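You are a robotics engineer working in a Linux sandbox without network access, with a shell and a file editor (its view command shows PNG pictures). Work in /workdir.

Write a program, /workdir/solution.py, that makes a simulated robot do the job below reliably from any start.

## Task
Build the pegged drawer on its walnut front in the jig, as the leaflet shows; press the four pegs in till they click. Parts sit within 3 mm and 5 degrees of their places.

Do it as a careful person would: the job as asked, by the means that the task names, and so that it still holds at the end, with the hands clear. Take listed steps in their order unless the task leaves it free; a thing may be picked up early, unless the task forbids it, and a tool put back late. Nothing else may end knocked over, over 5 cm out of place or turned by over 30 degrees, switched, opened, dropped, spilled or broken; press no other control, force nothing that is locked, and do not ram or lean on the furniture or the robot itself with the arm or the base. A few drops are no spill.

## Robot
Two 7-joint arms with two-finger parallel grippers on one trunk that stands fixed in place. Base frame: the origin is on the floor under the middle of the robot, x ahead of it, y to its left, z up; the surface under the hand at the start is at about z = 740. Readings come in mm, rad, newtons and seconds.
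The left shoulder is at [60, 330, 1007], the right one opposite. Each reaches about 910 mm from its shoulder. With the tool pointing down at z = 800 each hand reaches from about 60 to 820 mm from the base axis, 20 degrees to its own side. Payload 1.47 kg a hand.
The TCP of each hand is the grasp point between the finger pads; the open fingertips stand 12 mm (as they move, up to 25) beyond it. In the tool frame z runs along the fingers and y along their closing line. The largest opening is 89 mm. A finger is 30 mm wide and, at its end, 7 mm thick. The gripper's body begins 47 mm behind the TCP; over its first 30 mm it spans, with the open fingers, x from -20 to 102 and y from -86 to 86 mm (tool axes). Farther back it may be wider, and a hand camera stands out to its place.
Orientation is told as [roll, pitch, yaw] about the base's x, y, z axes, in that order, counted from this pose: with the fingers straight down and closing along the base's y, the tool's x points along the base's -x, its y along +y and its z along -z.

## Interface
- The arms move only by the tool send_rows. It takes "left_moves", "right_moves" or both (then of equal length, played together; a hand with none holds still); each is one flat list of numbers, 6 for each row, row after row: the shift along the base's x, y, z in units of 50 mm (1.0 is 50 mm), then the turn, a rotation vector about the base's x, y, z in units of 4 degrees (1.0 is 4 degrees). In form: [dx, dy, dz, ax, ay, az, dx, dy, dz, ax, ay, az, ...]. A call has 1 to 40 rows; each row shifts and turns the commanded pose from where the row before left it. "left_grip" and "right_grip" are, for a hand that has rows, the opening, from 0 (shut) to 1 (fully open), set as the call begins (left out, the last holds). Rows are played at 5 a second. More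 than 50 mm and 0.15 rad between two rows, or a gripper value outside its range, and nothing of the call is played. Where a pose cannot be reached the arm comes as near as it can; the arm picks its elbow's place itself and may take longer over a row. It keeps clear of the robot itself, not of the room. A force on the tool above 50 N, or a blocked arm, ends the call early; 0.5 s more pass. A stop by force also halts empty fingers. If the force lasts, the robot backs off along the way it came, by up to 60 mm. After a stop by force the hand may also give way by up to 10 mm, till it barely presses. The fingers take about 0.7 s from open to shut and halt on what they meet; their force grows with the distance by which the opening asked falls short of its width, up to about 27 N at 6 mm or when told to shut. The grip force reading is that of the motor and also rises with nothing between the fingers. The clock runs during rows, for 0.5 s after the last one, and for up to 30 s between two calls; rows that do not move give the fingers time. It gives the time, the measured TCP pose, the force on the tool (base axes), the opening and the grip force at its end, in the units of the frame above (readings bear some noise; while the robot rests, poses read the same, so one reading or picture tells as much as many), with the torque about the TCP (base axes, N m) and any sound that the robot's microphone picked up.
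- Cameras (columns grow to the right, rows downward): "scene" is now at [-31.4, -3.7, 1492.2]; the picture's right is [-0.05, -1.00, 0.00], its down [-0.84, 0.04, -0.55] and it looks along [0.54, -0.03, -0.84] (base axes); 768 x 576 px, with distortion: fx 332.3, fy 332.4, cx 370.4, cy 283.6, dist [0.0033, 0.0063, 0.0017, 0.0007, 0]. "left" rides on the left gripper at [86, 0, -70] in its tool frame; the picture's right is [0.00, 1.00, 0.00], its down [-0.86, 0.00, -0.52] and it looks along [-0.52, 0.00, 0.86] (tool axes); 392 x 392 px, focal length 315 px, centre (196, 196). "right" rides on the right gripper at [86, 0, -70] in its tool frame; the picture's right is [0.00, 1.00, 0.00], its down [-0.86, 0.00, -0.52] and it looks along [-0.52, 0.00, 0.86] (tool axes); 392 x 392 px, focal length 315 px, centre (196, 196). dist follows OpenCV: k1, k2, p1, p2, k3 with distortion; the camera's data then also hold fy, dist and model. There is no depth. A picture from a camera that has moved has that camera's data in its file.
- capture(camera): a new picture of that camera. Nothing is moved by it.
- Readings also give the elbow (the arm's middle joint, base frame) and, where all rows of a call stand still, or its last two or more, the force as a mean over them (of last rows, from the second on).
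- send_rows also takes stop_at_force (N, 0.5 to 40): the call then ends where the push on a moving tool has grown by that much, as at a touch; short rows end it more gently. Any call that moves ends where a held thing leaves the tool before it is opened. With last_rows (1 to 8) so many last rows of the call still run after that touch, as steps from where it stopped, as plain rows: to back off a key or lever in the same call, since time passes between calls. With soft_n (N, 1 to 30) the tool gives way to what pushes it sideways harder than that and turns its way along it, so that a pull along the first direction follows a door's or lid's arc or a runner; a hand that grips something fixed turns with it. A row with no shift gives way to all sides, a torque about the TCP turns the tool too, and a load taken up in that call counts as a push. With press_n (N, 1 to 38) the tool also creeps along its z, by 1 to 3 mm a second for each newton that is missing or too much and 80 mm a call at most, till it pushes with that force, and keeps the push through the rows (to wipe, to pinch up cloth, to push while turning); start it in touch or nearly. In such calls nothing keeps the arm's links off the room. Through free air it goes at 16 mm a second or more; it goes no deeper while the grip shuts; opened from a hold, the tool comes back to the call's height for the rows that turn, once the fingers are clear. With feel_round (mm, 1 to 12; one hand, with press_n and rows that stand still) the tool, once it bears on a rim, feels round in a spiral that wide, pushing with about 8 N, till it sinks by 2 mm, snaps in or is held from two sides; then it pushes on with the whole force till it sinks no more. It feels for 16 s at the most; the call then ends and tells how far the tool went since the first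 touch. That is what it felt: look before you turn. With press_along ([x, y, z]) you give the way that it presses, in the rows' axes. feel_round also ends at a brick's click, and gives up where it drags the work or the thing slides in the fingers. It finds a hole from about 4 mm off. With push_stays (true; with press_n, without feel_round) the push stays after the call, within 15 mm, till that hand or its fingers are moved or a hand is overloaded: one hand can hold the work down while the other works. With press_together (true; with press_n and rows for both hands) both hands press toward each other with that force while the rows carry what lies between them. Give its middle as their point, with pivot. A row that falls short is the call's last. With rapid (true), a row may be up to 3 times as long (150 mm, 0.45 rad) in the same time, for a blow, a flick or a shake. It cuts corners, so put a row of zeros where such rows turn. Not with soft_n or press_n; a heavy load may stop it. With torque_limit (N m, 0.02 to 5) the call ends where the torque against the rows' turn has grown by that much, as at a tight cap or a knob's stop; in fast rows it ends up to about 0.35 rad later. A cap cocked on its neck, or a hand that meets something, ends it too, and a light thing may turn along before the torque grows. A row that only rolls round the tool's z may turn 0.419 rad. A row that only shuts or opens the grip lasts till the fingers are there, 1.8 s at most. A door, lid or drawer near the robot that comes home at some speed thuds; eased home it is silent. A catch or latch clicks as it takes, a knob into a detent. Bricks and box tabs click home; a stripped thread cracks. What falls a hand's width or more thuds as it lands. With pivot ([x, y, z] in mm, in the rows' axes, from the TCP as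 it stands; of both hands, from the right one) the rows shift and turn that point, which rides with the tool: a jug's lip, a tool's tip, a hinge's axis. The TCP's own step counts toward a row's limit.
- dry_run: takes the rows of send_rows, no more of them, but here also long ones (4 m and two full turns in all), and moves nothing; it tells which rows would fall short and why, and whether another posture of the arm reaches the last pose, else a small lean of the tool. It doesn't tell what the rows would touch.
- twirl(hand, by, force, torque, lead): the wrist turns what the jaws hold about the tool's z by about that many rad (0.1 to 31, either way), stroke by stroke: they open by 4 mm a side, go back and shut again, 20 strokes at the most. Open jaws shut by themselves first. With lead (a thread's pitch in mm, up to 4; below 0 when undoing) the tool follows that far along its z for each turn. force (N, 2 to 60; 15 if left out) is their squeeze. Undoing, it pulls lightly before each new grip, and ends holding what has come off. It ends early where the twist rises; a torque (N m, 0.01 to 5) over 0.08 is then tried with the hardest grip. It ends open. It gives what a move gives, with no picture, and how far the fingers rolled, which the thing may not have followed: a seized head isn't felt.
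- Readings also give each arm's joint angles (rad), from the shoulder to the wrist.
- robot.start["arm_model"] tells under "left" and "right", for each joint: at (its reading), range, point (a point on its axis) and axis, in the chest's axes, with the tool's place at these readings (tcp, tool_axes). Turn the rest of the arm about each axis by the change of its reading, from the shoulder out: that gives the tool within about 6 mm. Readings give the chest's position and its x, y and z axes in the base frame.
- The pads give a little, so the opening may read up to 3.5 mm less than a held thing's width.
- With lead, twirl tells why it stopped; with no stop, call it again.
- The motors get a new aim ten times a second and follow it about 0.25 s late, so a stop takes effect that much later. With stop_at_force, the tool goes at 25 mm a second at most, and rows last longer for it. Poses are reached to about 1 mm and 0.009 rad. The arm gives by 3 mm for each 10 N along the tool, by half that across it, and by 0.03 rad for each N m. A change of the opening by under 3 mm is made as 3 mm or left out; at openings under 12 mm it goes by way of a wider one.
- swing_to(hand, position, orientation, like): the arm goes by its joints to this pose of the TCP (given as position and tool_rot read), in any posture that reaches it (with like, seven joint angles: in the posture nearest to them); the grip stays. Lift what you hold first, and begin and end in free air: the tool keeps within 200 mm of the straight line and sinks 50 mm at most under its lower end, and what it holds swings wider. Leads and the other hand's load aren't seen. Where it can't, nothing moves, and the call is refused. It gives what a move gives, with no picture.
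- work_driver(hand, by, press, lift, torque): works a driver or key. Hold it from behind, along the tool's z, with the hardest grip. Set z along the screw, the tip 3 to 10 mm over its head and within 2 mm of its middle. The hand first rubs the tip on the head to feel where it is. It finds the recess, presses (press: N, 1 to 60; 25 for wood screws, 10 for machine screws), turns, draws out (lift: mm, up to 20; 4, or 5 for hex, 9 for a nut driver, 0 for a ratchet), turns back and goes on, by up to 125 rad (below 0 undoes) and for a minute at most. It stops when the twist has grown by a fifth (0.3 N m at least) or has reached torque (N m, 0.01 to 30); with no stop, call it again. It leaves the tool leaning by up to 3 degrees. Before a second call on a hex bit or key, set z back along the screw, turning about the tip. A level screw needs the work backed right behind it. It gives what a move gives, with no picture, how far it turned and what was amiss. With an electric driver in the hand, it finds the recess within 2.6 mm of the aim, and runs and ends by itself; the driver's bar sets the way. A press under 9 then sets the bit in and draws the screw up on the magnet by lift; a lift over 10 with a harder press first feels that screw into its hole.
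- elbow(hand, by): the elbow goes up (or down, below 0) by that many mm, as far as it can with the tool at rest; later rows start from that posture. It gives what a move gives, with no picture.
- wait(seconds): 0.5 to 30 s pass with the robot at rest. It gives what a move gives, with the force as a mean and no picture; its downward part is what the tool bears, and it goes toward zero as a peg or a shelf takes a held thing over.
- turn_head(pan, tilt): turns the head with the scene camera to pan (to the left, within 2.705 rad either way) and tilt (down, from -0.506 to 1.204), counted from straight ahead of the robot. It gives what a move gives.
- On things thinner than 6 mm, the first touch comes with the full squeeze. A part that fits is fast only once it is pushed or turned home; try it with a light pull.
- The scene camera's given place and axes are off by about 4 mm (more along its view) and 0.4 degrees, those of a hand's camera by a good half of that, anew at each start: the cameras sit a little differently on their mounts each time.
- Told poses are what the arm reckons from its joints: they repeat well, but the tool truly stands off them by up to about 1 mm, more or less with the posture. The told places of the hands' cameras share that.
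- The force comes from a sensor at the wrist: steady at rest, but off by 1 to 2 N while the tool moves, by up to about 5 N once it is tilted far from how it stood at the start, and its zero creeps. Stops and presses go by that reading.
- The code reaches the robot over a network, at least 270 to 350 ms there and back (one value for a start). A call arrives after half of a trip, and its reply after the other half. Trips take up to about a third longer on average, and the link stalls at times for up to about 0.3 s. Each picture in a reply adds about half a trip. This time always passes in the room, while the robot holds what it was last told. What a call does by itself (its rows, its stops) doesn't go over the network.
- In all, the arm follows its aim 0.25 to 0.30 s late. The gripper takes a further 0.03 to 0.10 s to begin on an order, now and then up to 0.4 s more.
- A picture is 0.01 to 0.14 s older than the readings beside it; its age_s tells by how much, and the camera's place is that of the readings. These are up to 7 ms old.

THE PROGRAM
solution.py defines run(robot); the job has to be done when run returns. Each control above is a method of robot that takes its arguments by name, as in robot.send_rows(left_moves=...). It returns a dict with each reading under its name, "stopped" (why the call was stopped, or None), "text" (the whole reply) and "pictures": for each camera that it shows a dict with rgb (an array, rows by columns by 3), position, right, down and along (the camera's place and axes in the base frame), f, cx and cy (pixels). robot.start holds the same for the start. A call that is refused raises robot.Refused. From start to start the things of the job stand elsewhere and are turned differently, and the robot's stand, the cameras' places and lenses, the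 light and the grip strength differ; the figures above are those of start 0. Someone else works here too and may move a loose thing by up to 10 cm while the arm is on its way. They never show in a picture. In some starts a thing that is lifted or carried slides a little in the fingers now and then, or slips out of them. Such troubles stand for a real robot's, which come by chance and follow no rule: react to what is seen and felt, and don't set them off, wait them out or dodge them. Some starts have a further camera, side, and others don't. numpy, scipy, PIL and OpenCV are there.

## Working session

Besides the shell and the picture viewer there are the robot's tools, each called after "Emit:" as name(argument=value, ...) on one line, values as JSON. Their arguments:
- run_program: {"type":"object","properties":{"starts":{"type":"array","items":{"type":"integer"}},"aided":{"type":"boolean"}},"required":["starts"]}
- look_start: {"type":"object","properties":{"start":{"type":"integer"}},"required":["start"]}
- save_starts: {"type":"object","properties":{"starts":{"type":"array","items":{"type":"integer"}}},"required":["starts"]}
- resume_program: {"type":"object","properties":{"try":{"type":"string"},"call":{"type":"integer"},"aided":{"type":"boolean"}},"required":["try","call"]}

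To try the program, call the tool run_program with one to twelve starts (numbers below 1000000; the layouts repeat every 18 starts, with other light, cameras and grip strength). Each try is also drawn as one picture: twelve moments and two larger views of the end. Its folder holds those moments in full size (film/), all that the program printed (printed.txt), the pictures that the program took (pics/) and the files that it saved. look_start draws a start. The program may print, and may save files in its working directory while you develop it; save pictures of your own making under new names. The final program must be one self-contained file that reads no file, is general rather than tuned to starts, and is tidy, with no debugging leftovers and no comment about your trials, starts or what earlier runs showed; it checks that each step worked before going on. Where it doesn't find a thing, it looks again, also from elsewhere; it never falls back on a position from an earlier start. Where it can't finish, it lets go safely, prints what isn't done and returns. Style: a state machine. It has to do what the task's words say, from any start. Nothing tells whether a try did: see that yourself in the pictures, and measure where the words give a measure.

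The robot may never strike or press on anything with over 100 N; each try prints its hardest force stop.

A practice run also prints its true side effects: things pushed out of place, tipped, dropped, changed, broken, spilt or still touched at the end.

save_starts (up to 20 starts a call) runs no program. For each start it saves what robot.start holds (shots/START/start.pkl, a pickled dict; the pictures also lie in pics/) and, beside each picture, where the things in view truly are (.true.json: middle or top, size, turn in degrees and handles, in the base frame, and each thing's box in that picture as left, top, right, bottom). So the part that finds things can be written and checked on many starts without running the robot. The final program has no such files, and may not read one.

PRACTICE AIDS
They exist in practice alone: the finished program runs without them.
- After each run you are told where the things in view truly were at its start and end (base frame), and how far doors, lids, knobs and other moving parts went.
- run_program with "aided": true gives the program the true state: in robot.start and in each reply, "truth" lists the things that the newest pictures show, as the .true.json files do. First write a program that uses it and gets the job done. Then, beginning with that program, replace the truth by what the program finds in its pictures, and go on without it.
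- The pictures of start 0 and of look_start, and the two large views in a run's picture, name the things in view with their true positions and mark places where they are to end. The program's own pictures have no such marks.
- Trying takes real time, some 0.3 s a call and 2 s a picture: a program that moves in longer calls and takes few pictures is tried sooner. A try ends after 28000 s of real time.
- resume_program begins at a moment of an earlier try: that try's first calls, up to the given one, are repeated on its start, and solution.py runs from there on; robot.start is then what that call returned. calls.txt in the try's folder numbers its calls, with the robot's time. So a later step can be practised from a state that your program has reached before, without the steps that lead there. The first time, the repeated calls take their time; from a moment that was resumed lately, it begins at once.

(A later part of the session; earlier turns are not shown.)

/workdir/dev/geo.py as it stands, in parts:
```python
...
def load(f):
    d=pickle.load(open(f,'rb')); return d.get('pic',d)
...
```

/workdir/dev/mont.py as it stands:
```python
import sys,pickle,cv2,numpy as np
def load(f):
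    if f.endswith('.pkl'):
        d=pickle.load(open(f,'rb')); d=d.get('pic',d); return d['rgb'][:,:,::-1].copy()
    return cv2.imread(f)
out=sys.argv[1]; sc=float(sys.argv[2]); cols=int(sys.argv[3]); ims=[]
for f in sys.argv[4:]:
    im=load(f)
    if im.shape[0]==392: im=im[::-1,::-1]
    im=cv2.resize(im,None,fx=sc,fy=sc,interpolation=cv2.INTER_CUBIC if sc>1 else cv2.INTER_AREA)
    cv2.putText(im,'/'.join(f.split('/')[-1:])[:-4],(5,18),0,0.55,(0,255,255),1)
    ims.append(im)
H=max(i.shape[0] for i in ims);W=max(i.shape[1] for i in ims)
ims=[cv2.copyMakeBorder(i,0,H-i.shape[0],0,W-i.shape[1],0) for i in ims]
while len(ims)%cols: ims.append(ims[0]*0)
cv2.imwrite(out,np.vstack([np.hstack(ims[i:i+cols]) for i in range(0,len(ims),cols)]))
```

Emit:
resume_program(try="runs/007_start3", call=44, aided=true)

```text
start 3: the program ran to its end; ended at 217 s after 50 calls; force stops 0; side effects: none; picture: runs/009_start3/film.png
truly, at the start (base frame, mm): left maple side middle [465.0, 315.0, 832.0], turned -90.0 degrees; right maple side middle [465.0, 245.0, 831.0], turned -90.0 degrees; housed maple back middle [330.0, -425.0, 748.0], turned -5.0 degrees; sliding plywood bottom middle [478.0, -310.0, 835.0], turned -90.0 degrees; button peg middle [330.0, 334.0, 763.0], turned -90.0 degrees; button peg middle [330.0, 298.0, 763.0], turned -90.0 degrees; button peg middle [330.0, 262.0, 763.0], turned -90.0 degrees; button peg middle [330.0, 226.0, 763.0], turned -90.0 degrees; grooved drawer front middle [430.0, 0.0, 761.0], turned -90.0 degrees; leaflet middle [712.0, 189.0, 873.0], turned -87.0 degrees
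truly, at the end (base frame, mm): left maple side middle [435.0, 107.0, 847.0], turned -90.0 degrees; right maple side middle [434.0, -108.0, 846.0], turned -90.0 degrees; housed maple back middle [423.0, 0.0, 924.0], turned -90.0 degrees; sliding plywood bottom middle [478.0, -310.0, 835.0], turned -90.0 degrees; button peg middle [330.0, 334.0, 763.0], turned -90.0 degrees; button peg middle [330.0, 298.0, 763.0], turned -90.0 degrees; button peg middle [330.0, 262.0, 763.0], turned -90.0 degrees; button peg middle [311.0, -84.0, 746.0], turned -155.0 degrees; grooved drawer front middle [430.0, 0.0, 761.0], turned -90.0 degrees; leaflet middle [712.0, 189.0, 873.0], turned -87.0 degrees
0.0 t 184.8  [('heard', 'thud')]
 l cmd [ 413.3  106.8 1019.4] err [-2.   0.6 -4.7] [-1  7 19] F [-0.4, 0.1, 0.0] M [-0.01, -0.05, 0.01] w 26.4 0.1 t 186.2  
 l cmd [ 413.3  106.8 1019.4] err [-1.9  1.7 -4.7] [-1  7 19] F [-0.6, 0.1, -0.1] M [-0.01, -0.09, 0.01] w 0.0 19.9 t 188.1  
 l cmd [413.3 106.8 974.4] err [-2.   0.8 -5.6] [-1  8 19] F [-0.6, 0.2, 0.2] M [-0.03, -0.09, 0.03] w 0.0 20.4 t 194.1  
 l cmd [413.3 106.8 972.9] err [-1.9  1.  -5.2] [-1  7 19] F [-0.4, 0.2, 0.0] M [-0.03, -0.07, 0.03] w 0.0 19.8 t 195.5  
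[]
 l cmd [413.3 106.8 971.4] err [-2.1  1.1 -5.8] [-1  7 19] F [-0.8, 0.2, 0.1] M [-0.02, -0.12, 0.02] w 0.0 20.0 t 197.0  
[]
 l cmd [413.3 106.8 969.9] err [-2.3  0.9 -5.2] [-1  7 19] F [-0.7, 0.1, 0.2] M [-0.02, -0.11, 0.01] w 0.0 20.1 t 198.6  
[]
 l cmd [413.3 106.8 968.4] err [-1.9  0.8 -5.8] [-1  7 19] F [-0.8, 0.1, 0.4] M [-0.01, -0.12, 0.02] w 0.0 20.5 t 200.1  
[]
 l cmd [413.3 106.8 966.9] err [-1.9  0.9 -5.2] [-1  7 19] F [-0.8, 0.2, 0.2] M [-0.03, -0.13, 0.02] w 0.0 20.2 t 201.6  
[]
 l cmd [413.3 106.8 965.4] err [-1.9  0.8 -5.8] [-1  7 19] F [-0.9, 0.2, 0.1] M [-0.03, -0.13, 0.01] w 0.0 19.7 t 203.1  
[]
 l cmd [413.3 106.8 963.9] err [-2.   1.1 -5.2] [-1  7 19] F [-0.7, 0.2, 0.3] M [-0.03, -0.1, 0.01] w 0.0 20.4 t 204.6  
[]
 l cmd [413.3 106.8 962.4] err [-1.8  1.  -5.9] [-1  7 19] F [-0.7, 0.0, 0.4] M [0.0, -0.1, 0.01] w 0.0 20.2 t 206.1  
[]
 l cmd [413.3 106.8 960.9] err [-1.7  0.7 -5.4] [-1  7 19] F [-0.7, 0.3, 0.2] M [-0.02, -0.1, 0.01] w 0.0 20.8 t 207.6  
[]
 l cmd [413.3 106.8 959.4] err [-1.5  0.2 -4.1] [-1  7 19] F [-1.8, 0.7, 3.8] M [-0.01, -0.11, 0.02] w 0.0 20.5 t 209.2  
[]
 l cmd [413.3 106.8 957.9] err [-1.6  0.6 -2.7] [-3  5 19] F [-0.8, 0.1, 5.5] M [-0.01, -0.1, 0.01] w 0.0 20.5 t 210.7  
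[]
 l cmd [413.3 106.8 956.4] err [-1.5  0.4 -1.2] [-4  5 19] F [-2.0, 0.8, 9.2] M [0.02, -0.06, 0.01] w 0.0 20.1 t 212.2  
[]
 l cmd [413.3 106.8 954.9] err [-1.4  0.3  0.3] [-4  5 17] F [-2.7, 1.0, 11.0] M [0.03, -0.05, 0.01] w 0.0 20.6 t 213.7  
[]
 l cmd [413.3 106.8 953.4] err [-1.4 -0.3  2.2] [-6  5 18] F [-3.7, 1.6, 15.2] M [0.03, 0.02, -0.01] w 0.0 19.9 t 215.3  
[]
 l cmd [413.3 106.8 993.4] err [-2.4  1.  -5. ] [-2  7 17] F [-0.9, 0.1, 0.1] M [-0.02, -0.13, 0.01] w 0.0 20.4 t 216.6  
    [('left', [435.0, 107.0, 847.0], -90.0, 0), ('right', [434.0, -108.0, 846.0], -90.0, 0), ('housed', [423.0, 0.0, 924.0], -90.0, 0), ('sliding', [478.0, -310.0, 835.0], -90.0, 1), ('leaflet', [712.0, 189.0, 873.0], -87.0, 0)]
```

```bash
cd /workdir; R=runs/009_start3; head -31 $R/printed.txt | cut -c1-300 | grep -v "^ l cmd .*1000" ;  python3 dev/mont.py tmp/a.png 1.1 3 $R/{holesL,holesR,peg_over,peg_touch,peg_in,peg_let}.pkl
```

```text
 r cmd [425.   -2.7 950. ] err [ 0.2 -0.2  0. ] [-7 -3 -7] F [-0.4, -0.4, -1.3] M [0.05, -0.06, 0.0] w 57.6 28.3 t 107.2  
 r cmd [425.   -2.7 935. ] err [0.5 0.6 5.2] [-3 -3 -7] F [-0.2, -0.5, 0.0] M [0.14, 0.02, 0.01] w 57.6 27.5 t 110.7 stopped in row 13 (right hand): the force on the tool changed by as much as was asked; the commanded pose now lies on the row's line, as far along as the tool got 
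    [('left', [435.0, 107.0, 847.0], -90.0, 0), ('right', [434.0, -108.0, 847.0], -90.0, 0), ('housed', [425.0, 0.0, 925.0], -90.0, 0), ('sliding', [478.0, -310.0, 835.0], -90.0, 1), ('leaflet', [712.0, 189.0, 873.0], -87.0, 0)]
 r cmd [426.5  -2.1 940.2] err [-0.7 -1.   0. ] [0 1 0] F [0.0, -0.2, 0.0] M [0.04, -0.01, -0.01] w 57.6 27.3 t 112.7  
 r cmd [426.5  -2.1 940.2] err [-2.8  0.1  0.1] [ 8 -9 14] F [2.3, -0.8, 6.2] M [0.19, -0.08, -0.15] w 57.6 27.6 t 130.2  
[('the right tool went since the first touch', [-2.1, 0.2, 0.2])]
    [('left', [433.0, 108.0, 847.0], -90.0, 1), ('right', [433.0, -108.0, 847.0], -90.0, 1), ('housed', [424.0, 0.0, 925.0], -89.0, 1), ('sliding', [478.0, -310.0, 835.0], -90.0, 1), ('leaflet', [712.0, 189.0, 873.0], -87.0, 0)]
 r cmd [423.7  -2.  940.3] err [-0.4 -0.1  0.2] [-3  0  0] F [0.0, -0.5, 0.5] M [0.07, -0.01, 0.01] w 71.2 0.2 t 133.1  
 r cmd [ 423.7   -2.  1000.3] err [-3.  -1.2 -5.1] [-10   8  -9] F [-0.1, 0.0, -0.1] M [0.0, -0.01, 0.01] w 71.2 0.1 t 134.7  
    [('left', [435.0, 107.0, 847.0], -90.0, 0), ('right', [434.0, -108.0, 846.0], -90.0, 0), ('housed', [423.0, 0.0, 924.0], -89.0, 0), ('sliding', [478.0, -310.0, 835.0], -90.0, 1), ('leaflet', [712.0, 189.0, 873.0], -87.0, 0)]
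 r cmd [ 330. -400. 1100.] err [-3.8 -0.2 -5.3] [ -7  -7 -12] F [0.4, -0.3, 0.6] M [0.04, 0.06, 0.0] w 71.2 0.0 t 139.4  
 l cmd [330. 226. 820.] err [ 0.4  0.  -0.4] [ 2  5 -2] F [-0.3, 0.2, -0.2] M [-0.02, -0.04, 0.02] w 26.4 0.2 t 149.6  
 l cmd [330. 226. 792.] err [ 0.2  0.7 -0.3] [ 0  3 -2] F [-0.3, 0.5, -0.2] M [-0.06, -0.05, 0.02] w 26.4 0.2 t 151.7  
 l cmd [330. 226. 792.] err [ 0.1  0.6 -0.1] [ 0  3 -2] F [-0.3, 0.1, 0.0] M [-0.02, -0.04, 0.02] w 12.8 27.7 t 153.8  
 l cmd [330. 226. 832.] err [1.  0.3 0.5] [ 0  3 -4] F [-0.5, 0.3, -0.3] M [-0.05, -0.07, 0.01] w 12.8 28.0 t 155.7  
 l cmd [ 330.  226. 1010.] err [0.4 0.1 0.3] [ 0  3 -2] F [-0.3, 0.1, -0.2] M [-0.02, -0.05, 0.01] w 12.8 27.7 t 157.6  
 l cmd [ 415.   107.5 1010. ] err [0.2 0.  0.3] [ 0  2 -2] F [-0.5, 0.2, 0.0] M [-0.03, -0.07, 0.01] w 12.8 28.1 t 159.4  
 l cmd [415.  107.5 986. ] err [-0.5  0.6  0.3] [ 0  2 -2] F [-0.4, 0.3, -0.1] M [-0.04, -0.06, 0.01] w 12.8 27.7 t 160.9  
 l cmd [415.  107.5 946. ] err [ 0.3  0.2 33.8] [ 0  4 -2] F [-0.3, 0.4, 0.2] M [-0.04, -0.05, 0.01] w 12.8 27.9 t 163.5 stopped in row 7 (left hand): the force on the tool changed by as much as was asked; the commanded pose now lies on the row's line, as far along as the tool got 
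 l cmd [415.3 107.7 979.8] err [-2.  -0.9 -0.4] [ -1  -9 -19] F [0.6, 0.7, 8.0] M [-0.02, -0.09, 0.02] w 12.8 27.9 t 181.5  
[("left joints allow a turn about the tool's z of", [1.222, -5.585]), ('the left tool went since the first touch', [-2.2, 0.0, -0.4])]
    [('left', [433.0, 107.0, 847.0], -90.0, 1), ('right', [433.0, -108.0, 847.0], -90.0, 1), ('housed', [419.0, -1.0, 925.0], -89.0, 1), ('sliding', [478.0, -310.0, 835.0], -90.0, 1), ('button', [412.0, 106.0, 951.0], -90.0, 6), ('leaflet', [712.0, 189.0, 873.0], -87.0, 0)]
 l cmd [413.3 106.8 979.4] err [ 0.1  0.1 -0.1] [0 0 0] F [-0.5, 0.2, 0.0] M [-0.02, -0.09, 0.02] w 26.4 0.0 t 184.8  [('heard', 'thud')]
 l cmd [ 413.3  106.8 1019.4] err [-2.   0.6 -4.7] [-1  7 19] F [-0.4, 0.1, 0.0] M [-0.01, -0.05, 0.01] w 26.4 0.1 t 186.2  
 l cmd [ 413.3  106.8 1019.4] err [-1.9  1.7 -4.7] [-1  7 19] F [-0.6, 0.1, -0.1] M [-0.01, -0.09, 0.01] w 0.0 19.9 t 188.1  
 l cmd [413.3 106.8 974.4] err [-2.   0.8 -5.6] [-1  8 19] F [-0.6, 0.2, 0.2] M [-0.03, -0.09, 0.03] w 0.0 20.4 t 194.1  
 l cmd [413.3 106.8 972.9] err [-1.9  1.  -5.2] [-1  7 19] F [-0.4, 0.2, 0.0] M [-0.03, -0.07, 0.03] w 0.0 19.8 t 195.5  
[]
```

View /workdir/tmp/a.png

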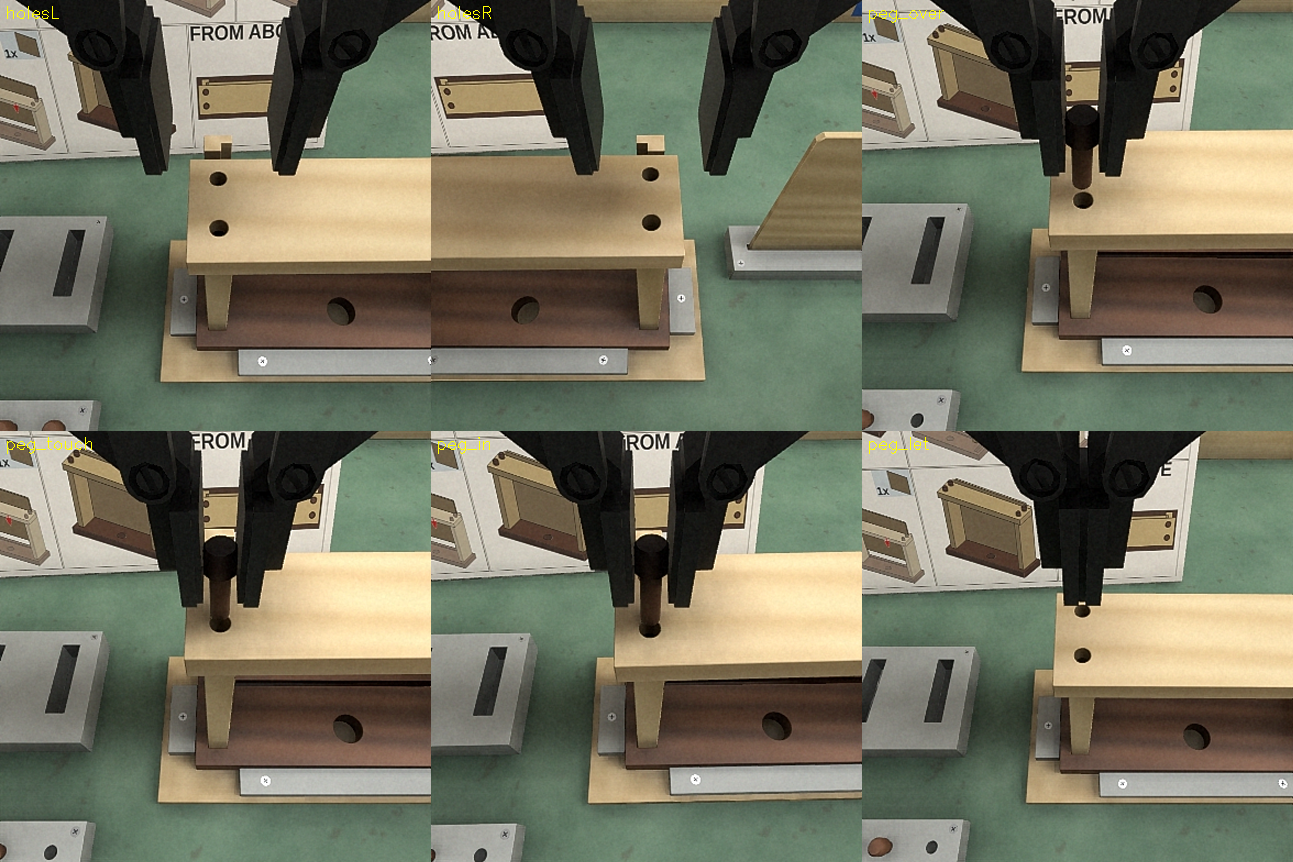

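```bash
cd /workdir; cat > dev/base.py <<'EOF'
import numpy as np, pickle, time
from scipy.spatial.transform import Rotation as Rot
R0=np.diag([-1.,1,-1])
def ori(a): return Rot.from_euler('xyz',a,degrees=True).as_matrix()@R0
SH={'left':np.array([60,330,1007.]),'right':np.array([60,-330,1007.])}
SG={'left':1,'right':-1}
def slack(h,p,a):
    z=ori(a)[:,2]; d=np.array(p)-247*z-SH[h]; al=d@z; r=np.linalg.norm(d-al*z)
    return 649-np.hypot(al,r-76)
class B:
    def __init__(s,robot):
        s.r=robot; s.last=robot.start; s.quiet=False; s.pics={}
        s.cmd={h:(np.array(s.last[h+'_position']),np.degrees(s.last[h+'_tool_rot'])) for h in SH}
    def pose(s,h):
        return np.array(s.last[h+'_position']), Rot.from_euler('xyz',s.last[h+'_tool_rot']).as_matrix()@R0
    def show(s,h,tag=''):
        L=s.last;p,R=s.pose(h); e=p-s.cmd[h][0]; er=Rot.from_matrix(R@ori(s.cmd[h][1]).T).as_rotvec()*1000
        if s.quiet and not L['stopped'] and not L.get('heard') and np.linalg.norm(e)<3 and np.linalg.norm(er)<20: return
        print(tag,h[0],'cmd',np.round(s.cmd[h][0],1),np.round(s.cmd[h][1]),'err',np.round(e,1),np.round(er).astype(int),'F',L[h+'_wrist_force'],'w',L[h+'_width'],'t',L['clock'],(L['stopped'] or '')[:70],L.get('heard',''))
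    def go(s,h,p=None,a=None,grip=None,step=45,astep=8,still=0,**kw):
        p0,a0=s.cmd[h]
        a=a0 if a is None else np.array(a,float)
        p=p0 if p is None else np.array(p,float)
        n=int(max(1,np.ceil(np.linalg.norm(p-p0)/step),np.ceil(np.linalg.norm(a-a0)/astep)))
        Rs=[ori(a0+(a-a0)*i/n) for i in range(n+1)]
        rows=[list((p-p0)/n/50)+list(np.degrees(Rot.from_matrix(Rs[i+1]@Rs[i].T).as_rotvec())/4) for i in range(n)]+[[0]*6]*still
        s.cmd[h]=(p,a)
        while rows:
            k={h+'_moves':[float(v) for r in rows[:40] for v in r]}; rows=rows[40:]
            if grip is not None: k[h+'_grip']=grip
            s.last=s.r.send_rows(**k,**kw)
            if s.last['stopped']: break
        s.show(h)
        if s.last['stopped']:
            e=np.degrees(s.last[h+'_tool_rot']); e[2]+=360*np.round((a[2]-e[2])/360)
            s.cmd[h]=(s.pose(h)[0],e)
        return s.last
    def by(s,h,d,**kw): return s.go(h,s.cmd[h][0]+d,**kw)
    def shot(s,c,name):
        r=s.r.capture(camera=c)
        p=r['pictures'][c]
        s.pics[name]=dict(pic=p,read={k:v for k,v in s.last.items() if k not in('pictures','truth','text')},truth=r.get('truth'),cam=c)
        return r
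    def save(s): pickle.dump(s.pics,open('pics.pkl','wb'))
EOF
cat dev/base.py > solution.py; cat >> solution.py <<'EOF'
def run(robot):
    b=B(robot); b.quiet=True
    try: job(b)
    finally: b.save()
def job(b):
    def park(h):
        p=b.cmd[h][0].copy(); 
        d=p[:2]-SH[h][:2]; d*=min(1,600/np.linalg.norm(d))
        b.go(h,[*(SH[h][:2]+d),1080],[0,0,b.cmd[h][1][2]]); b.go(h,[420,SG[h]*520,1090],[0,0,SG[h]*60]); b.go(h,[130,SG[h]*680,1100],[0,0,SG[h]*90])
    def unpark(h): b.go(h,[420,SG[h]*520,1090],[0,0,SG[h]*60])
    park('left');park('right')
    b.last=b.r.turn_head(pan=0,tilt=0.98)
    T=b.shot('scene','scene')['truth']
    g=lambda n:[t for t in T if n in t['name']]
    F=np.array(g('front')[0]['centre'])
    def carry(h,name,key,c0,moves):
        rel=[]
        for i,(d,st) in enumerate(moves):
            r=b.by(h,d,step=st,still=1)
            tr=b.shot(h,f'{name}_h{i}')['truth']
            p=b.pose(h)[0]
            c=[t for t in tr if key in t['name']]
            if c:
                t=min(c,key=lambda t:np.linalg.norm(np.array(t['centre'])-p-c0)); e=np.array(t['centre'])-p-c0
                rel.append((np.round(e).astype(int).tolist(),t['tilt']))
            else: rel.append(None)
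            if r['stopped']: print('LOST',name,i,rel,[(t['centre'],t['yaw'],t['tilt']) for t in b.shot('scene',name+'_lost')['truth'] if key in t['name']]); return False
        if any(r is None or max(np.abs(r[0]))>2 or r[1]>1 for r in rel): print('SLID',name,rel)
        return True
    for h in SH:
        s=SG[h]; unpark(h)
        c=F+[0,s*60,0]
        while slack(h,[c[0],c[1],930],[0,0,0])<35: c[:2]+=(SH[h][:2]-c[:2])*0.01
        b.go(h,[c[0]-40,c[1],1020],[0,0,0]); b.shot(h,h+'_cal0')
        for i,(z,pi,y) in enumerate([(900,0,0),(900,0,90),(900,0,180),(900,0,250),(900,25,90),(880,-20,0),(900,25,0)]):
            b.go(h,[c[0]-(40 if pi>0 else 0),c[1],z],[0,pi,s*y],still=1); b.shot(h,f'{h}_cal{i+1}')
        b.go(h,[c[0]-20,c[1],1000],[0,0,0])
        if h=='left':
            S=np.array(g('left maple')[0]['centre'])
            b.go(h,[S[0]-30,S[1]-35,1000]); b.shot(h,'sides0')
            b.go(h,[S[0],S[1],960],grip=0.4,still=1); b.shot(h,'sides1')
            b.go(h,[S[0],S[1],897],step=15); b.go(h,grip=0,still=3); b.shot(h,'side_grip')
            c0=S-b.pose(h)[0]
            if carry(h,'side','left maple',c0,[([0,0,45],5),([-70,0,0],15),([-35,-150,0],20),([35,150,0],20),([70,0,0],15)]):
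                b.go(h,[S[0],S[1],895],step=3,stop_at_force=4)
                if b.pose(h)[0][2]>912: b.go(h,still=3,press_n=8,feel_round=4)
            b.go(h,grip=0.4,still=2); b.go(h,[S[0],S[1],1000],[0,0,0])
            for t in g('peg'):
                if t['tilt']>20:
                    P=np.array(t['centre']); b.go(h,[P[0]-30,P[1],1000],grip=1); b.shot(h,'lying0')
                    b.go(h,[P[0]-20,P[1],1000]); 
                    if abs(P[1]-S[1]+35)>150 or P[0]<S[0]-90: b.go(h,[P[0]-20,P[1],830],still=1); b.shot(h,'lying1'); b.go(h,[P[0]-20,P[1],1000])
            P=np.array([t for t in g('peg') if t['tilt']<20][0]['centre'])
            b.go(h,[P[0],P[1],1000],grip=1); b.go(h,[P[0],P[1],860],still=1); b.shot(h,'rack0')
            b.go(h,[P[0],P[1],820],grip=0.3,still=1); b.shot(h,'rack1')
            b.go(h,[P[0],P[1],794],step=5); b.go(h,grip=0,still=3); b.shot(h,'peg_grip')
            if carry(h,'peg','peg',P-b.pose(h)[0],[([0,0,30],6),([0,0,190],25),([0,-150,0],25),([0,150,0],25),([0,0,-190],25)]):
                b.go(h,[P[0],P[1],792],step=3,stop_at_force=4)
            b.go(h,grip=0.3,still=2); b.go(h,[P[0],P[1],1000],[0,0,0]);b.go(h,grip=1)
        else:
            t=g('back')[0]; P=np.array(t['centre']); y=(t['yaw']+150)%180-150
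            ax=np.array([np.cos(np.radians(y)),np.sin(np.radians(y)),0])
            d=P[:2]-SH[h][:2]; d*=min(1,640/np.linalg.norm(d)); up=[*(SH[h][:2]+d),1000]
            if slack(h,P+[0,0,100],[0,0,0])<25: P=P-40*ax*np.sign(ax[:2]@d)
            b.go(h,up,[0,0,y]); b.shot(h,'back0')
            b.go(h,[P[0],P[1],900],still=1); b.shot(h,'back1')
            b.go(h,[P[0],P[1],800],grip=0.85,still=1); b.shot(h,'back2')
            b.go(h,[P[0],P[1],762],step=6,stop_at_force=6); b.go(h,grip=0,still=3); b.shot(h,'back_grip')
            if carry(h,'back','back',np.array(t['centre'])-b.pose(h)[0],[([0,0,25],5),([0,0,100],20),([0,0,-100],20)]):
                b.by(h,[0,0,-26],step=3,stop_at_force=4)
            b.go(h,grip=0.85,still=2); b.go(h,[P[0],P[1],900]); b.go(h,up,grip=1)
            P=np.array(g('bottom')[0]['centre'])
            b.go(h,[P[0]-110,P[1],1020],[0,0,0]); b.shot(h,'bot0')
            b.go(h,[P[0],P[1],1000],[0,0,-90]); b.shot(h,'bot1')
            b.go(h,[P[0],P[1],915],grip=0.4,step=20); b.go(h,grip=0,still=3); b.shot(h,'bot_grip')
            if carry(h,'bot','bottom',P-b.pose(h)[0],[([0,0,40],5),([-50,0,130],20),([0,150,0],20),([0,-150,0],20),([50,0,-130],20)]):
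                b.by(h,[0,0,-42],step=3,stop_at_force=4)
                if b.pose(h)[0][2]>930: b.go(h,still=3,press_n=8,feel_round=4)
            b.go(h,grip=0.4,still=2); b.by(h,[0,0,60])
        park(h)
    b.shot('scene','scene_end')
EOF
```

```text
(no output)
```

Emit:
run_program(starts=[0,4,14], aided=true)

```text
start 0: the program crashed; ended at 15 s after 8 calls; force stops 0; side effects: none; picture: runs/010_start0/film.png
truly, at the start (base frame, mm): left maple side middle [515.0, 265.0, 832.0], turned -90.0 degrees; right maple side middle [515.0, 195.0, 831.0], turned -90.0 degrees; housed maple back middle [328.0, -257.0, 748.0], turned -65.0 degrees; sliding plywood bottom middle [528.0, -360.0, 835.0], turned -90.0 degrees; button peg middle [381.0, 371.0, 745.0], turned 164.0 degrees; button peg middle [380.0, 248.0, 763.0], turned -90.0 degrees; button peg middle [380.0, 212.0, 763.0], turned -90.0 degrees; button peg middle [380.0, 176.0, 763.0], turned -90.0 degrees; grooved drawer front middle [480.0, -50.0, 761.0], turned -90.0 degrees
truly, at the end (base frame, mm): left maple side middle [515.0, 265.0, 832.0], turned -90.0 degrees; right maple side middle [515.0, 195.0, 831.0], turned -90.0 degrees; housed maple back middle [328.0, -257.0, 748.0], turned -65.0 degrees; sliding plywood bottom middle [528.0, -360.0, 835.0], turned -90.0 degrees; button peg middle [381.0, 371.0, 745.0], turned 164.0 degrees; button peg middle [380.0, 248.0, 763.0], turned -90.0 degrees; button peg middle [380.0, 212.0, 763.0], turned -90.0 degrees; button peg middle [380.0, 176.0, 763.0], turned -90.0 degrees
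Traceback (most recent call last):
  File "solution.py", line 47, in run
    try: job(b)
         ~~~^^^
  File "solution.py", line 59, in job
    F=np.array(g('front')[0]['centre'])
               ~~~~~~~~~~^^^
IndexError: list index out of range

start 4: the program crashed; ended at 17 s after 8 calls; force stops 0; side effects: none; picture: runs/010_start4/film.png
truly, at the start (base frame, mm): left maple side middle [565.0, 415.0, 832.0], turned -90.0 degrees; right maple side middle [565.0, 345.0, 831.0], turned -90.0 degrees; housed maple back middle [729.0, -96.0, 748.0], turned 61.0 degrees; sliding plywood bottom middle [578.0, -210.0, 835.0], turned -90.0 degrees; button peg middle [430.0, 434.0, 763.0], turned -90.0 degrees; button peg middle [430.0, 398.0, 763.0], turned -90.0 degrees; button peg middle [430.0, 362.0, 763.0], turned -90.0 degrees; button peg middle [372.0, 299.0, 745.0], turned 134.0 degrees; grooved drawer front middle [530.0, 100.0, 761.0], turned -90.0 degrees
truly, at the end (base frame, mm): left maple side middle [565.0, 415.0, 832.0], turned -90.0 degrees; right maple side middle [565.0, 345.0, 831.0], turned -90.0 degrees; housed maple back middle [729.0, -96.0, 748.0], turned 61.0 degrees; sliding plywood bottom middle [578.0, -210.0, 835.0], turned -90.0 degrees; button peg middle [430.0, 434.0, 763.0], turned -90.0 degrees; button peg middle [430.0, 398.0, 763.0], turned -90.0 degrees; button peg middle [430.0, 362.0, 763.0], turned -90.0 degrees; button peg middle [372.0, 299.0, 745.0], turned 134.0 degrees
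Traceback (most recent call last):
  File "solution.py", line 47, in run
    try: job(b)
         ~~~^^^
  File "solution.py", line 59, in job
    F=np.array(g('front')[0]['centre'])
               ~~~~~~~~~~^^^
IndexError: list index out of range

start 14: the program crashed; ended at 15 s after 8 calls; force stops 0; side effects: none; picture: runs/010_start14/film.png
truly, at the start (base frame, mm): left maple side middle [615.0, 115.0, 832.0], turned -90.0 degrees; right maple side middle [615.0, 45.0, 831.0], turned -90.0 degrees; housed maple back middle [484.0, -586.0, 748.0], turned -27.0 degrees; sliding plywood bottom middle [628.0, -510.0, 835.0], turned -90.0 degrees; button peg middle [470.0, 172.0, 745.0], turned 90.0 degrees; button peg middle [480.0, 98.0, 763.0], turned -90.0 degrees; button peg middle [480.0, 62.0, 763.0], turned -90.0 degrees; button peg middle [480.0, 26.0, 763.0], turned -90.0 degrees; grooved drawer front middle [580.0, -200.0, 761.0], turned -90.0 degrees
truly, at the end (base frame, mm): left maple side middle [615.0, 115.0, 832.0], turned -90.0 degrees; right maple side middle [615.0, 45.0, 831.0], turned -90.0 degrees; housed maple back middle [484.0, -586.0, 748.0], turned -27.0 degrees; sliding plywood bottom middle [628.0, -510.0, 835.0], turned -90.0 degrees; button peg middle [470.0, 172.0, 745.0], turned 90.0 degrees; button peg middle [480.0, 98.0, 763.0], turned -90.0 degrees; button peg middle [480.0, 62.0, 763.0], turned -90.0 degrees; button peg middle [480.0, 26.0, 763.0], turned -90.0 degrees
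Traceback (most recent call last):
  File "solution.py", line 47, in run
    try: job(b)
         ~~~^^^
  File "solution.py", line 59, in job
    F=np.array(g('front')[0]['centre'])
               ~~~~~~~~~~^^^
IndexError: list index out of range
```

```bash
cd /workdir; sed -i "s/F=np.array(g('front')\[0\]\['centre'\])/F=np.array(g('bottom')[0]['centre'])+[-48,310,-74]/" solution.py; cp solution.py dev/collect.py
```

```text
(no output)
```

Emit:
run_program(starts=[0,4,14], aided=true)

```text
start 0: the program ran to its end; ended at 242 s after 139 calls; force stops 1, the hardest at 127 N; side effects: none; picture: runs/011_start0/film.png
truly, at the start (base frame, mm): left maple side middle [515.0, 265.0, 832.0], turned -90.0 degrees; right maple side middle [515.0, 195.0, 831.0], turned -90.0 degrees; housed maple back middle [328.0, -257.0, 748.0], turned -65.0 degrees; sliding plywood bottom middle [528.0, -360.0, 835.0], turned -90.0 degrees; button peg middle [381.0, 371.0, 745.0], turned 164.0 degrees; button peg middle [380.0, 248.0, 763.0], turned -90.0 degrees; button peg middle [380.0, 212.0, 763.0], turned -90.0 degrees; button peg middle [380.0, 176.0, 763.0], turned -90.0 degrees; grooved drawer front middle [480.0, -50.0, 761.0], turned -90.0 degrees
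truly, at the end (base frame, mm): left maple side middle [515.0, 265.0, 832.0], turned -90.0 degrees; right maple side middle [515.0, 195.0, 831.0], turned -90.0 degrees; housed maple back middle [328.0, -257.0, 748.0], turned -65.0 degrees; sliding plywood bottom middle [530.0, -361.0, 835.0], turned -90.0 degrees; button peg middle [381.0, 371.0, 745.0], turned 164.0 degrees; button peg middle [380.0, 248.0, 763.0], turned -90.0 degrees; button peg middle [380.0, 212.0, 763.0], turned -90.0 degrees; button peg middle [380.0, 176.0, 763.0], turned -90.0 degrees
 l cmd [ 351.  371. 1000.] [0. 0. 0.] err [121.8 -80.3   0.9] [ 4 -2  7] F [0.1, 0.0, 0.1] w 88.4 t 85.3  
 l cmd [ 361.  371. 1000.] [0. 0. 0.] err [ 1.215e+02 -8.040e+01 -1.000e-01] [4 0 7] F [-0.1, -0.4, 0.0] w 88.4 t 86.9  
 l cmd [361. 371. 830.] [0. 0. 0.] err [123.5 -80.6  29.5] [ 0 -3  5] F [-1.6, 0.0, 3.7] w 88.4 t 88.7 stopped in row 5 (left hand): the force on the tool passed its limit a 
 l cmd [380. 248. 792.] [ 0. -0.  0.] err [ 0.6 -0.4  1.4] [4 3 2] F [0.1, -0.1, 0.5] w 12.9 t 120.6 stopped in row 11 (left hand): the force on the tool changed by as muc 
 r cmd [ 528. -360.  913.] [  0.   0. -90.] err [ 0.2  0.1 21.8] [ 2 -4 -2] F [0.0, -0.1, -0.1] w 5.0 t 225.9 stopped in row 9 (right hand): the force on the tool changed by as muc 
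 r cmd [ 528.2 -359.9  934.8] [  0.   0. -90.] err [ 2.2 -0.7 -6.1] [12  4  4] F [0.2, -0.2, -0.9] w 5.0 t 232.6 stopped in row 4 (right hand): it sank and bears again, or is held fro

start 4: the program ran to its end; ended at 222 s after 126 calls; force stops 1, the hardest at 54 N; side effects: none; picture: runs/011_start4/film.png
truly, at the start (base frame, mm): left maple side middle [565.0, 415.0, 832.0], turned -90.0 degrees; right maple side middle [565.0, 345.0, 831.0], turned -90.0 degrees; housed maple back middle [729.0, -96.0, 748.0], turned 61.0 degrees; sliding plywood bottom middle [578.0, -210.0, 835.0], turned -90.0 degrees; button peg middle [430.0, 434.0, 763.0], turned -90.0 degrees; button peg middle [430.0, 398.0, 763.0], turned -90.0 degrees; button peg middle [430.0, 362.0, 763.0], turned -90.0 degrees; button peg middle [372.0, 299.0, 745.0], turned 134.0 degrees; grooved drawer front middle [530.0, 100.0, 761.0], turned -90.0 degrees
truly, at the end (base frame, mm): left maple side middle [565.0, 415.0, 832.0], turned -90.0 degrees; right maple side middle [565.0, 345.0, 831.0], turned -90.0 degrees; housed maple back middle [797.0, -145.0, 748.0], turned 60.0 degrees; sliding plywood bottom middle [444.0, -293.0, 742.0], turned -92.0 degrees; button peg middle [430.0, 434.0, 763.0], turned -91.0 degrees; button peg middle [430.0, 398.0, 763.0], turned -90.0 degrees; button peg middle [430.0, 362.0, 763.0], turned -90.0 degrees; button peg middle [372.0, 299.0, 745.0], turned 134.0 degrees
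 415. 897.] [0. 0. 0.] err [ 2.   1.5 13.2] [ -22  -13 2328] F [-0.7, -0.8, 19.8] w 57.3 t 53.8  
 l cmd [565. 415. 897.] [0. 0. 0.] err [1.2 1.1 8.1] [ -17   -7 2326] F [-1.7, -0.5, 12.7] w 63.3 t 60.3  
 l cmd [565. 415. 942.] [0. 0. 0.] err [  0.3   0.7 -19.6] [ -11   -9 2332] F [-3.5, -0.9, 13.1] w 39.6 t 62.8 stopped in row 4 (left hand): the held thing left the tool; the comman 
LOST side 0 [([2, 2, -17], 1)] [([566.0, 417.0, 832.0], -90.0, 1)]
 l cmd [565.3 415.7 922.4] [ -1.   0. 134.] err [ 0.8  2.8 10.5] [-2  2  1] F [-1.6, 0.1, 2.6] w 36.0 t 66.3  
 l cmd [ 565.  415. 1000.] [0. 0. 0.] err [  0.   -0.9 -14. ] [ 11  -3 264] F [-0.3, 0.0, 0.1] w 36.0 t 70.8  
 l cmd [ 342.  299. 1000.] [0. 0. 0.] err [ -0.3  -0.7 -14.2] [ 17  -5 262] F [0.2, 0.3, 0.1] w 88.8 t 73.0  
 l cmd [ 352.  299. 1000.] [0. 0. 0.] err [  0.3  -0.3 -14. ] [ 16  -2 264] F [0.1, -0.2, -0.4] w 88.8 t 74.6  
 l cmd [352. 299. 830.] [0. 0. 0.] err [  0.   -0.2 -13.9] [ 16  -2 264] F [-0.3, 0.3, -0.2] w 88.8 t 76.5  
 l cmd [ 352.  299. 1000.] [0. 0. 0.] err [ -0.1  -0.1 -14.1] [ 15  -5 264] F [0.0, 0.3, -0.3] w 88.5 t 78.8  
 l cmd [ 430.  434. 1000.] [0. 0. 0.] err [  0.3  -1.3 -14.1] [ 14   0 262] F [-0.2, 0.1, 0.0] w 88.8 t 81.2  
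 l cmd [430. 434. 860.] [0. 0. 0.] err [ -0.2  -0.6 -14.4] [ 14   0 262] F [-0.2, -0.3, 0.0] w 88.8 t 83.9  
 l cmd [430. 434. 820.] [0. 0. 0.] err [  0.3   0.1 -13.9] [ 13   0 262] F [0.2, 0.0, -0.2] w 26.4 t 85.7  
 l cmd [430. 434. 794.] [0. 0. 0.] err [ 1.3 -3.4 -6.2] [  9   5 256] F [-11.8, -5.8, 28.9] w 28.5 t 88.8  
 l cmd [430. 434. 794.] [0. 0. 0.] err [ 2.1 -0.5 -5.4] [  7   3 262] F [-0.7, 1.9, 1.5] w 12.3 t 90.4 stopped in row 1 (left hand): the force on the tool passed its limit a 
SLID peg [([1, -1, 0], 3), ([0, -1, 0], 2), ([0, -1, 0], 2), ([0, -1, -1], 2), ([1, -1, 0], 2)]
 r cmd [ 709.6 -131.   762. ] [   0.    0. -119.] err [1.1 0.3 3.4] [ 2 -6 -2] F [-0.3, 0.5, 4.3] w 0.0 t 171.2  
SLID back [([69, -48, -22], 0), ([68, -48, -122], 0), ([69, -49, -22], 0)]
 r cmd [ 709.6 -131.   761. ] [   0.    0. -119.] err [ 0.8 -0.   4.5] [ 3 -4 -2] F [-0.4, 0.0, 0.4] w 0.0 t 182.6 stopped in row 9 (right hand): the force on the tool changed by as muc 
 r cmd [ 528.  -60. 1085.] [  0.   0. -90.] err [  0.2 -54.7  -1.1] [-6  4  5] F [-0.4, 0.2, -0.6] w 0.0 t 210.2 stopped in row 6 (right hand): the held thing left the tool; the comma thud
LOST bot 2 [([-1, 0, 0], 0), ([0, -1, 0], 0), ([-84, -179, -264], 90)] [([444.0, -293.0, 742.0], -92.0, 90)]

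start 14: the program ran to its end; ended at 232 s after 138 calls; force stops 0; side effects: none; picture: runs/011_start14/film.png
truly, at the start (base frame, mm): left maple side middle [615.0, 115.0, 832.0], turned -90.0 degrees; right maple side middle [615.0, 45.0, 831.0], turned -90.0 degrees; housed maple back middle [484.0, -586.0, 748.0], turned -27.0 degrees; sliding plywood bottom middle [628.0, -510.0, 835.0], turned -90.0 degrees; button peg middle [470.0, 172.0, 745.0], turned 90.0 degrees; button peg middle [480.0, 98.0, 763.0], turned -90.0 degrees; button peg middle [480.0, 62.0, 763.0], turned -90.0 degrees; button peg middle [480.0, 26.0, 763.0], turned -90.0 degrees; grooved drawer front middle [580.0, -200.0, 761.0], turned -90.0 degrees
truly, at the end (base frame, mm): left maple side middle [615.0, 115.0, 832.0], turned -90.0 degrees; right maple side middle [615.0, 45.0, 831.0], turned -90.0 degrees; housed maple back middle [484.0, -587.0, 748.0], turned -27.0 degrees; sliding plywood bottom middle [630.0, -510.0, 835.0], turned -90.0 degrees; button peg middle [470.0, 172.0, 745.0], turned 90.0 degrees; button peg middle [480.0, 98.0, 763.0], turned -90.0 degrees; button peg middle [480.0, 62.0, 763.0], turned -90.0 degrees; button peg middle [480.0, 26.0, 763.0], turned -90.0 degrees
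 l cmd [ 529.6 -112.5 1000. ] [0. 0. 0.] err [-0.3  2.2 -2.5] [  0 -14   0] F [-0.3, 0.1, -0.4] w 88.7 t 51.7  
 l cmd [ 440.  172. 1000.] [0. 0. 0.] err [-0.3  1.  -0.6] [ -2 -21   4] F [-0.1, 0.0, -0.1] w 88.7 t 85.0  
 l cmd [ 450.  172. 1000.] [0. 0. 0.] err [-0.3  0.8 -0.9] [ -2 -21   4] F [-0.1, 0.0, 0.1] w 88.7 t 90.5  
 l cmd [480.  98. 792.] [0. 0. 0.] err [0.7 0.4 1.3] [ -3 -16   2] F [0.5, -0.3, 0.5] w 12.8 t 119.0 stopped in row 11 (left hand): the force on the tool changed by as muc
```

```bash
cd /workdir; python3 - <<'EOF'
import pickle,numpy as np
for s in (0,4,14):
    D=pickle.load(open(f'runs/011_start{s}/pics.pkl','rb'))
    print('start',s)
    for n,d in D.items():
        h=d['cam']
        if h=='scene':
            if n=='scene': print(n,d['read']['left_joint angles'],d['read']['right_joint angles'])
            continue
        if s==14 and h=='right': continue
        if n[-2:] in('h1','h3','h4') or 'grip' in n or n[-4:] in ('cal2','cal5','cal6') or n in('rack1','sides1','back2') and s!=4: continue
        r=d['read']; t=[x['centre'] for x in d['truth'] if 'back' in x['name']]
        print(' ',n,np.round(r[h+'_position']).astype(int),np.round(np.degrees(r[h+'_tool_rot'])).astype(int),np.round(r[h+'_joint angles'],2),np.round(r[h+'_elbow']).astype(int),t if 'back' in n else '')
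EOF
```

```text
start 0
scene [0.367, -1.164, -0.833, 1.963, -0.848, 2.005, -2.053] [-0.099, -0.752, -0.827, 2.019, -0.527, 1.67, -2.398]
  left_cal0 [ 441   12 1020] [0 0 0] [ 1.88  0.19 -1.28  1.81  0.18  1.28 -2.58] [  87  248 1292] 
  left_cal1 [480  11 900] [0 0 0] [ 1.58  0.47 -1.06  1.89  0.47  1.06 -2.82] [ 105  173 1256] 
  left_cal3 [480  10 900] [   0    0 -180] [ 1.78  0.95 -1.51  1.84  0.98  1.37  0.03] [  62   84 1174] 
  left_cal4 [480  10 900] [   0    0 -110] [ 1.78  1.11 -1.61  1.83  1.12  1.5   1.19] [  57   63 1139] 
  left_cal7 [440  11 901] [ 0 25  0] [ 1.29  0.64 -0.93  1.6   0.64  1.61 -2.91] [ 156  150 1224] 
  sides0 [ 486  229 1001] [0 0 0] [ 2.4   0.22 -2.23  2.08  0.18  1.2  -3.06] [  64  278 1300] 
  side_h0 [515 265 942] [0 0 0] [ 2.24  0.02 -2.1   2.13  0.01  1.02 -3.01] [ 109  319 1300] 
  side_h2 [410 115 942] [0 0 0] [ 2.74  0.27 -2.24  2.29  0.25  1.04 -2.79] [  32  273 1298] 
  lying0 [ 473  291 1001] [0 0 0] [ 3.06  0.21 -2.98  2.16  0.03  1.18 -3.07] [  51  321 1304] 
  lying1 [484 290 860] [0 0 0] [ 2.93 -0.02 -2.83  2.36 -0.01  0.76 -3.04] [ 117  326 1299] 
  rack0 [380 248 860] [0 0 0] [ 1.37 -0.66 -1.13  2.64 -0.73  0.97 -2.32] [  75  497 1253] 
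  peg_h0 [381 248 824] [0 0 0] [ 1.45 -0.57 -1.26  2.67 -0.78  0.83 -2.31] [  93  479 1263] 
  peg_h2 [ 380   98 1015] [0 0 0] [ 1.61 -0.44 -0.83  2.17 -0.33  1.29 -2.22] [ 102  420 1288] 
  right_cal0 [ 439 -111 1020] [0 0 0] [ 0.77 -0.14 -0.24  2.04 -0.03  1.24 -2.59] [  75 -332 1304] 
  right_cal1 [ 480 -110  899] [0 0 0] [ 0.73  0.1  -0.26  2.13  0.03  0.91 -2.68] [ 127 -287 1294] 
  right_cal3 [ 480 -110  899] [  0   0 180] [ 0.8   0.1  -0.32  2.13  0.04  0.92  0.46] [ 127 -286 1294] 
  right_cal4 [ 480 -110  899] [  0   0 110] [ 0.83  0.1  -0.36  2.13  0.05  0.92  1.67] [ 127 -284 1293] 
  right_cal7 [ 440 -110  900] [ 0 25  0] [ 1.09  0.37 -0.75  1.85  0.39  1.46 -2.95] [ 157 -220 1266] 
  back0 [ 328 -257 1000] [  0   0 -65] [ 0.86 -0.79 -0.45  2.53 -0.32  1.36 -1.4 ] [ -38 -478 1246] [[328.0, -257.0, 748.0]]
  back1 [ 327 -257  900] [  0   0 -65] [ 0.83 -0.71 -0.55  2.77 -0.41  1.04 -1.4 ] [ -26 -464 1259] [[328.0, -257.0, 748.0]]
  back_h0 [ 328 -257  788] [  0   0 -65] [ 0.9  -0.33 -0.75  2.91 -0.46  0.52 -1.42] [  52 -399 1297] [[328.0, -258.0, 773.0]]
  back_h2 [ 328 -257  788] [  0   0 -65] [ 0.89 -0.32 -0.73  2.91 -0.44  0.51 -1.43] [  52 -396 1297] [[328.0, -257.0, 772.0]]
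  bot0 [ 418 -360 1020] [1 0 0] [ 1.17 -0.81 -0.92  2.24 -0.61  1.48 -2.65] [  24 -522 1232] 
  bot1 [ 529 -360 1000] [  0   0 -90] [ 1.24 -0.08 -1.27  1.97 -0.08  1.19 -1.57] [ 105 -354 1300] 
  bot_h0 [ 528 -360  955] [  0   0 -90] [ 1.24  0.04 -1.32  2.06  0.04  1.07 -1.67] [ 116 -322 1299] 
  bot_h2 [ 478 -209 1085] [  0   0 -90] [ 1.22 -0.23 -0.83  1.86 -0.17  1.44 -1.14] [  86 -373 1300] 
start 4
scene [-2.594, -0.716, 0.813, 2.021, 0.497, 1.651, 2.831] [-0.354, -0.599, -0.719, 2.037, -0.38, 1.578, -2.555]
  left_cal0 [ 490  161 1019] [0 0 0] [-1.54 -1.19  1.14  1.85  1.06  1.84  2.74] [ 101   65 1137] 
  left_cal1 [530 160 899] [0 0 0] [-1.61 -1.31  1.38  1.92  1.25  1.66  2.71] [ 123   52 1093] 
  left_cal3 [530 160 899] [ 0  0 23] [-1.75 -1.72  1.11  1.91  1.56  2.06  3.06] [160  50 986] 
  left_cal4 [530 160 899] [ 0  0 23] [-1.76 -1.72  1.11  1.91  1.56  2.06  3.06] [160  50 986] 
  left_cal7 [490 160 900] [ 19 -17 131] [-1.87 -1.35  1.39  1.62  1.16  2.13 -1.26] [ 192   73 1079] 
  sides0 [535 380 999] [  0   0 133] [-2.06 -1.23  1.18  1.83  1.12  1.83 -1.7 ] [ 230  116 1125] 
  sides1 [565 415 959] [  0   0 133] [-2.19 -1.24  1.3   1.78  1.19  1.76 -1.73] [ 259  137 1115] 
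  side_h0 [565 416 922] [ -1   0 134] [-2.16 -1.28  1.35  1.86  1.24  1.68 -1.74] [ 257  128 1101] 
  lying0 [342 298 986] [ 1  0 15] [-2.38  0.78  2.64  2.55 -0.37  1.33 -2.39] [ -49  468 1247] 
  lying1 [352 299 816] [ 1  0 15] [-2.34  0.4   2.37  2.83 -0.48  0.67 -2.41] [  31  413 1291] 
  rack0 [430 433 846] [ 1  0 15] [-2.12  0.3   1.85  2.51 -0.44  0.76 -2.81] [  66  418 1291] 
  rack1 [430 434 806] [ 1  0 15] [-1.78  0.3   1.47  2.53 -0.52  0.65 -2.76] [  92  429 1286] 
  peg_h0 [432 434 818] [ 0  0 15] [-1.86  0.34  1.57  2.51 -0.55  0.71 -2.74] [  82  440 1283] 
  peg_h2 [ 432  284 1009] [ 0  0 15] [-2.12  0.49  2.39  2.25 -0.34  1.29 -2.45] [  36  437 1284] 
  right_cal0 [ 489   40 1019] [0 0 0] [ 0.57  0.32  0.17  1.49 -0.06  1.34 -2.4 ] [ 173 -247 1270] 
  right_cal1 [530  40 899] [0 0 0] [ 0.54  0.49  0.16  1.58 -0.09  1.08 -2.42] [ 214 -229 1241] 
  right_cal3 [530  40 900] [   0    0 -180] [ 0.93  0.51 -0.32  1.57  0.18  1.09  0.56] [ 186 -191 1238] 
  right_cal4 [529  40 900] [  0   0 110] [ 1.09  0.55 -0.54  1.57  0.31  1.11  1.7 ] [ 172 -172 1233] 
  right_cal7 [490  40 900] [ 0 25  0] [ 0.51  0.72  0.15  1.21  0.16  1.58 -2.53] [ 258 -210 1194] 
  back0 [ 665 -118 1000] [   0    0 -119] [ 0.5   0.64 -0.27  1.07  0.16  1.45 -0.81] [ 256 -240 1212] [[729.0, -96.0, 748.0]]
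  back1 [ 710 -132  900] [   0    0 -119] [ 0.42  0.85 -0.24  1.01  0.18  1.3  -0.86] [ 296 -237 1163] [[729.0, -96.0, 748.0]]
  back2 [ 710 -131  800] [   0    0 -119] [ 0.42  0.94 -0.21  1.14  0.19  1.08 -0.87] [ 307 -231 1140] [[797.0, -145.0, 748.0]]
  back_h0 [ 710 -131  788] [   0    0 -119] [ 0.44  0.95 -0.24  1.16  0.22  1.05 -0.87] [ 308 -227 1136] [[797.0, -145.0, 748.0]]
  back_h2 [ 710 -131  787] [   0    0 -119] [ 0.44  0.95 -0.24  1.15  0.23  1.06 -0.88] [ 308 -226 1135] [[797.0, -145.0, 748.0]]
  bot0 [ 467 -210 1018] [0 0 1] [ 0.39 -0.18 -0.09  2.09 -0.02  1.23 -2.85] [  60 -335 1305] 
  bot1 [ 578 -211  998] [  0   0 -90] [ 0.33  0.19 -0.11  1.72  0.02  1.24 -1.36] [ 163 -301 1285] 
  bot_h0 [ 578 -210  954] [  0   0 -90] [ 0.4   0.22 -0.19  1.81  0.04  1.12 -1.38] [ 169 -294 1281] 
  bot_h2 [ 528 -115 1084] [  0   0 -90] [ 0.5   0.14 -0.08  1.54  0.01  1.47 -1.15] [ 142 -289 1290] 
start 14
scene [-0.115, -0.747, -0.82, 2.023, -0.524, 1.665, -2.407] [0.138, -0.948, -0.866, 1.993, -0.691, 1.812, -2.231]
  left_cal0 [ 508 -112 1018] [0 0 0] [ 0.83  0.58 -0.08  1.09  0.05  1.47 -2.39] [ 202  182 1223] 
  left_cal1 [ 549 -112  899] [0 0 0] [ 0.77  0.73 -0.06  1.19  0.04  1.22 -2.43] [ 230  169 1190] 
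  left_cal3 [ 550 -112  899] [   0    0 -180] [ 1.1   0.82 -0.61  1.18  0.45  1.28  0.52] [ 197  127 1176] 
  left_cal4 [ 549 -113  900] [   0    0 -110] [ 1.2   0.88 -0.81  1.16  0.61  1.33  1.67] [ 187  112 1165] 
  left_cal7 [ 510 -112  899] [ 0 24  0] [ 0.65  1.2   0.08  0.35  0.2   1.91 -2.41] [ 290  150 1064] 
  sides0 [585  81 999] [ 0 -1  0] [ 0.43  0.35  0.02  1.49 -0.01  1.28 -2.7 ] [ 197  266 1263] 
  side_h0 [615 116 941] [ 0 -1  0] [ 0.36  0.43  0.02  1.55 -0.01  1.15 -2.76] [ 219  270 1251] 
  side_h2 [510 -35 941] [ 0 -1  0] [ 0.61  0.38  0.09  1.63 -0.05  1.12 -2.42] [ 186  237 1260] 
  lying0 [440 173 999] [ 0 -1  0] [ 0.37 -0.23  0.02  2.2  -0.    1.16 -2.74] [  44  335 1304] 
  lying1 [451 173 830] [ 0 -1  0] [ 0.36  0.05  0.02  2.42 -0.01  0.65 -2.74] [ 123  305 1297] 
  rack0 [480  99 860] [ 0 -1  0] [ 0.41  0.17  0.1   2.17 -0.03  0.79 -2.61] [ 150  286 1287] 
  peg_h0 [481  99 824] [ 0 -1  0] [ 0.45  0.24  0.05  2.2  -0.04  0.69 -2.61] [ 166  275 1280] 
  peg_h2 [ 481  -51 1014] [ 0 -1  0] [ 0.58  0.31  0.2   1.52 -0.07  1.3  -2.36] [ 170  246 1271] 
```

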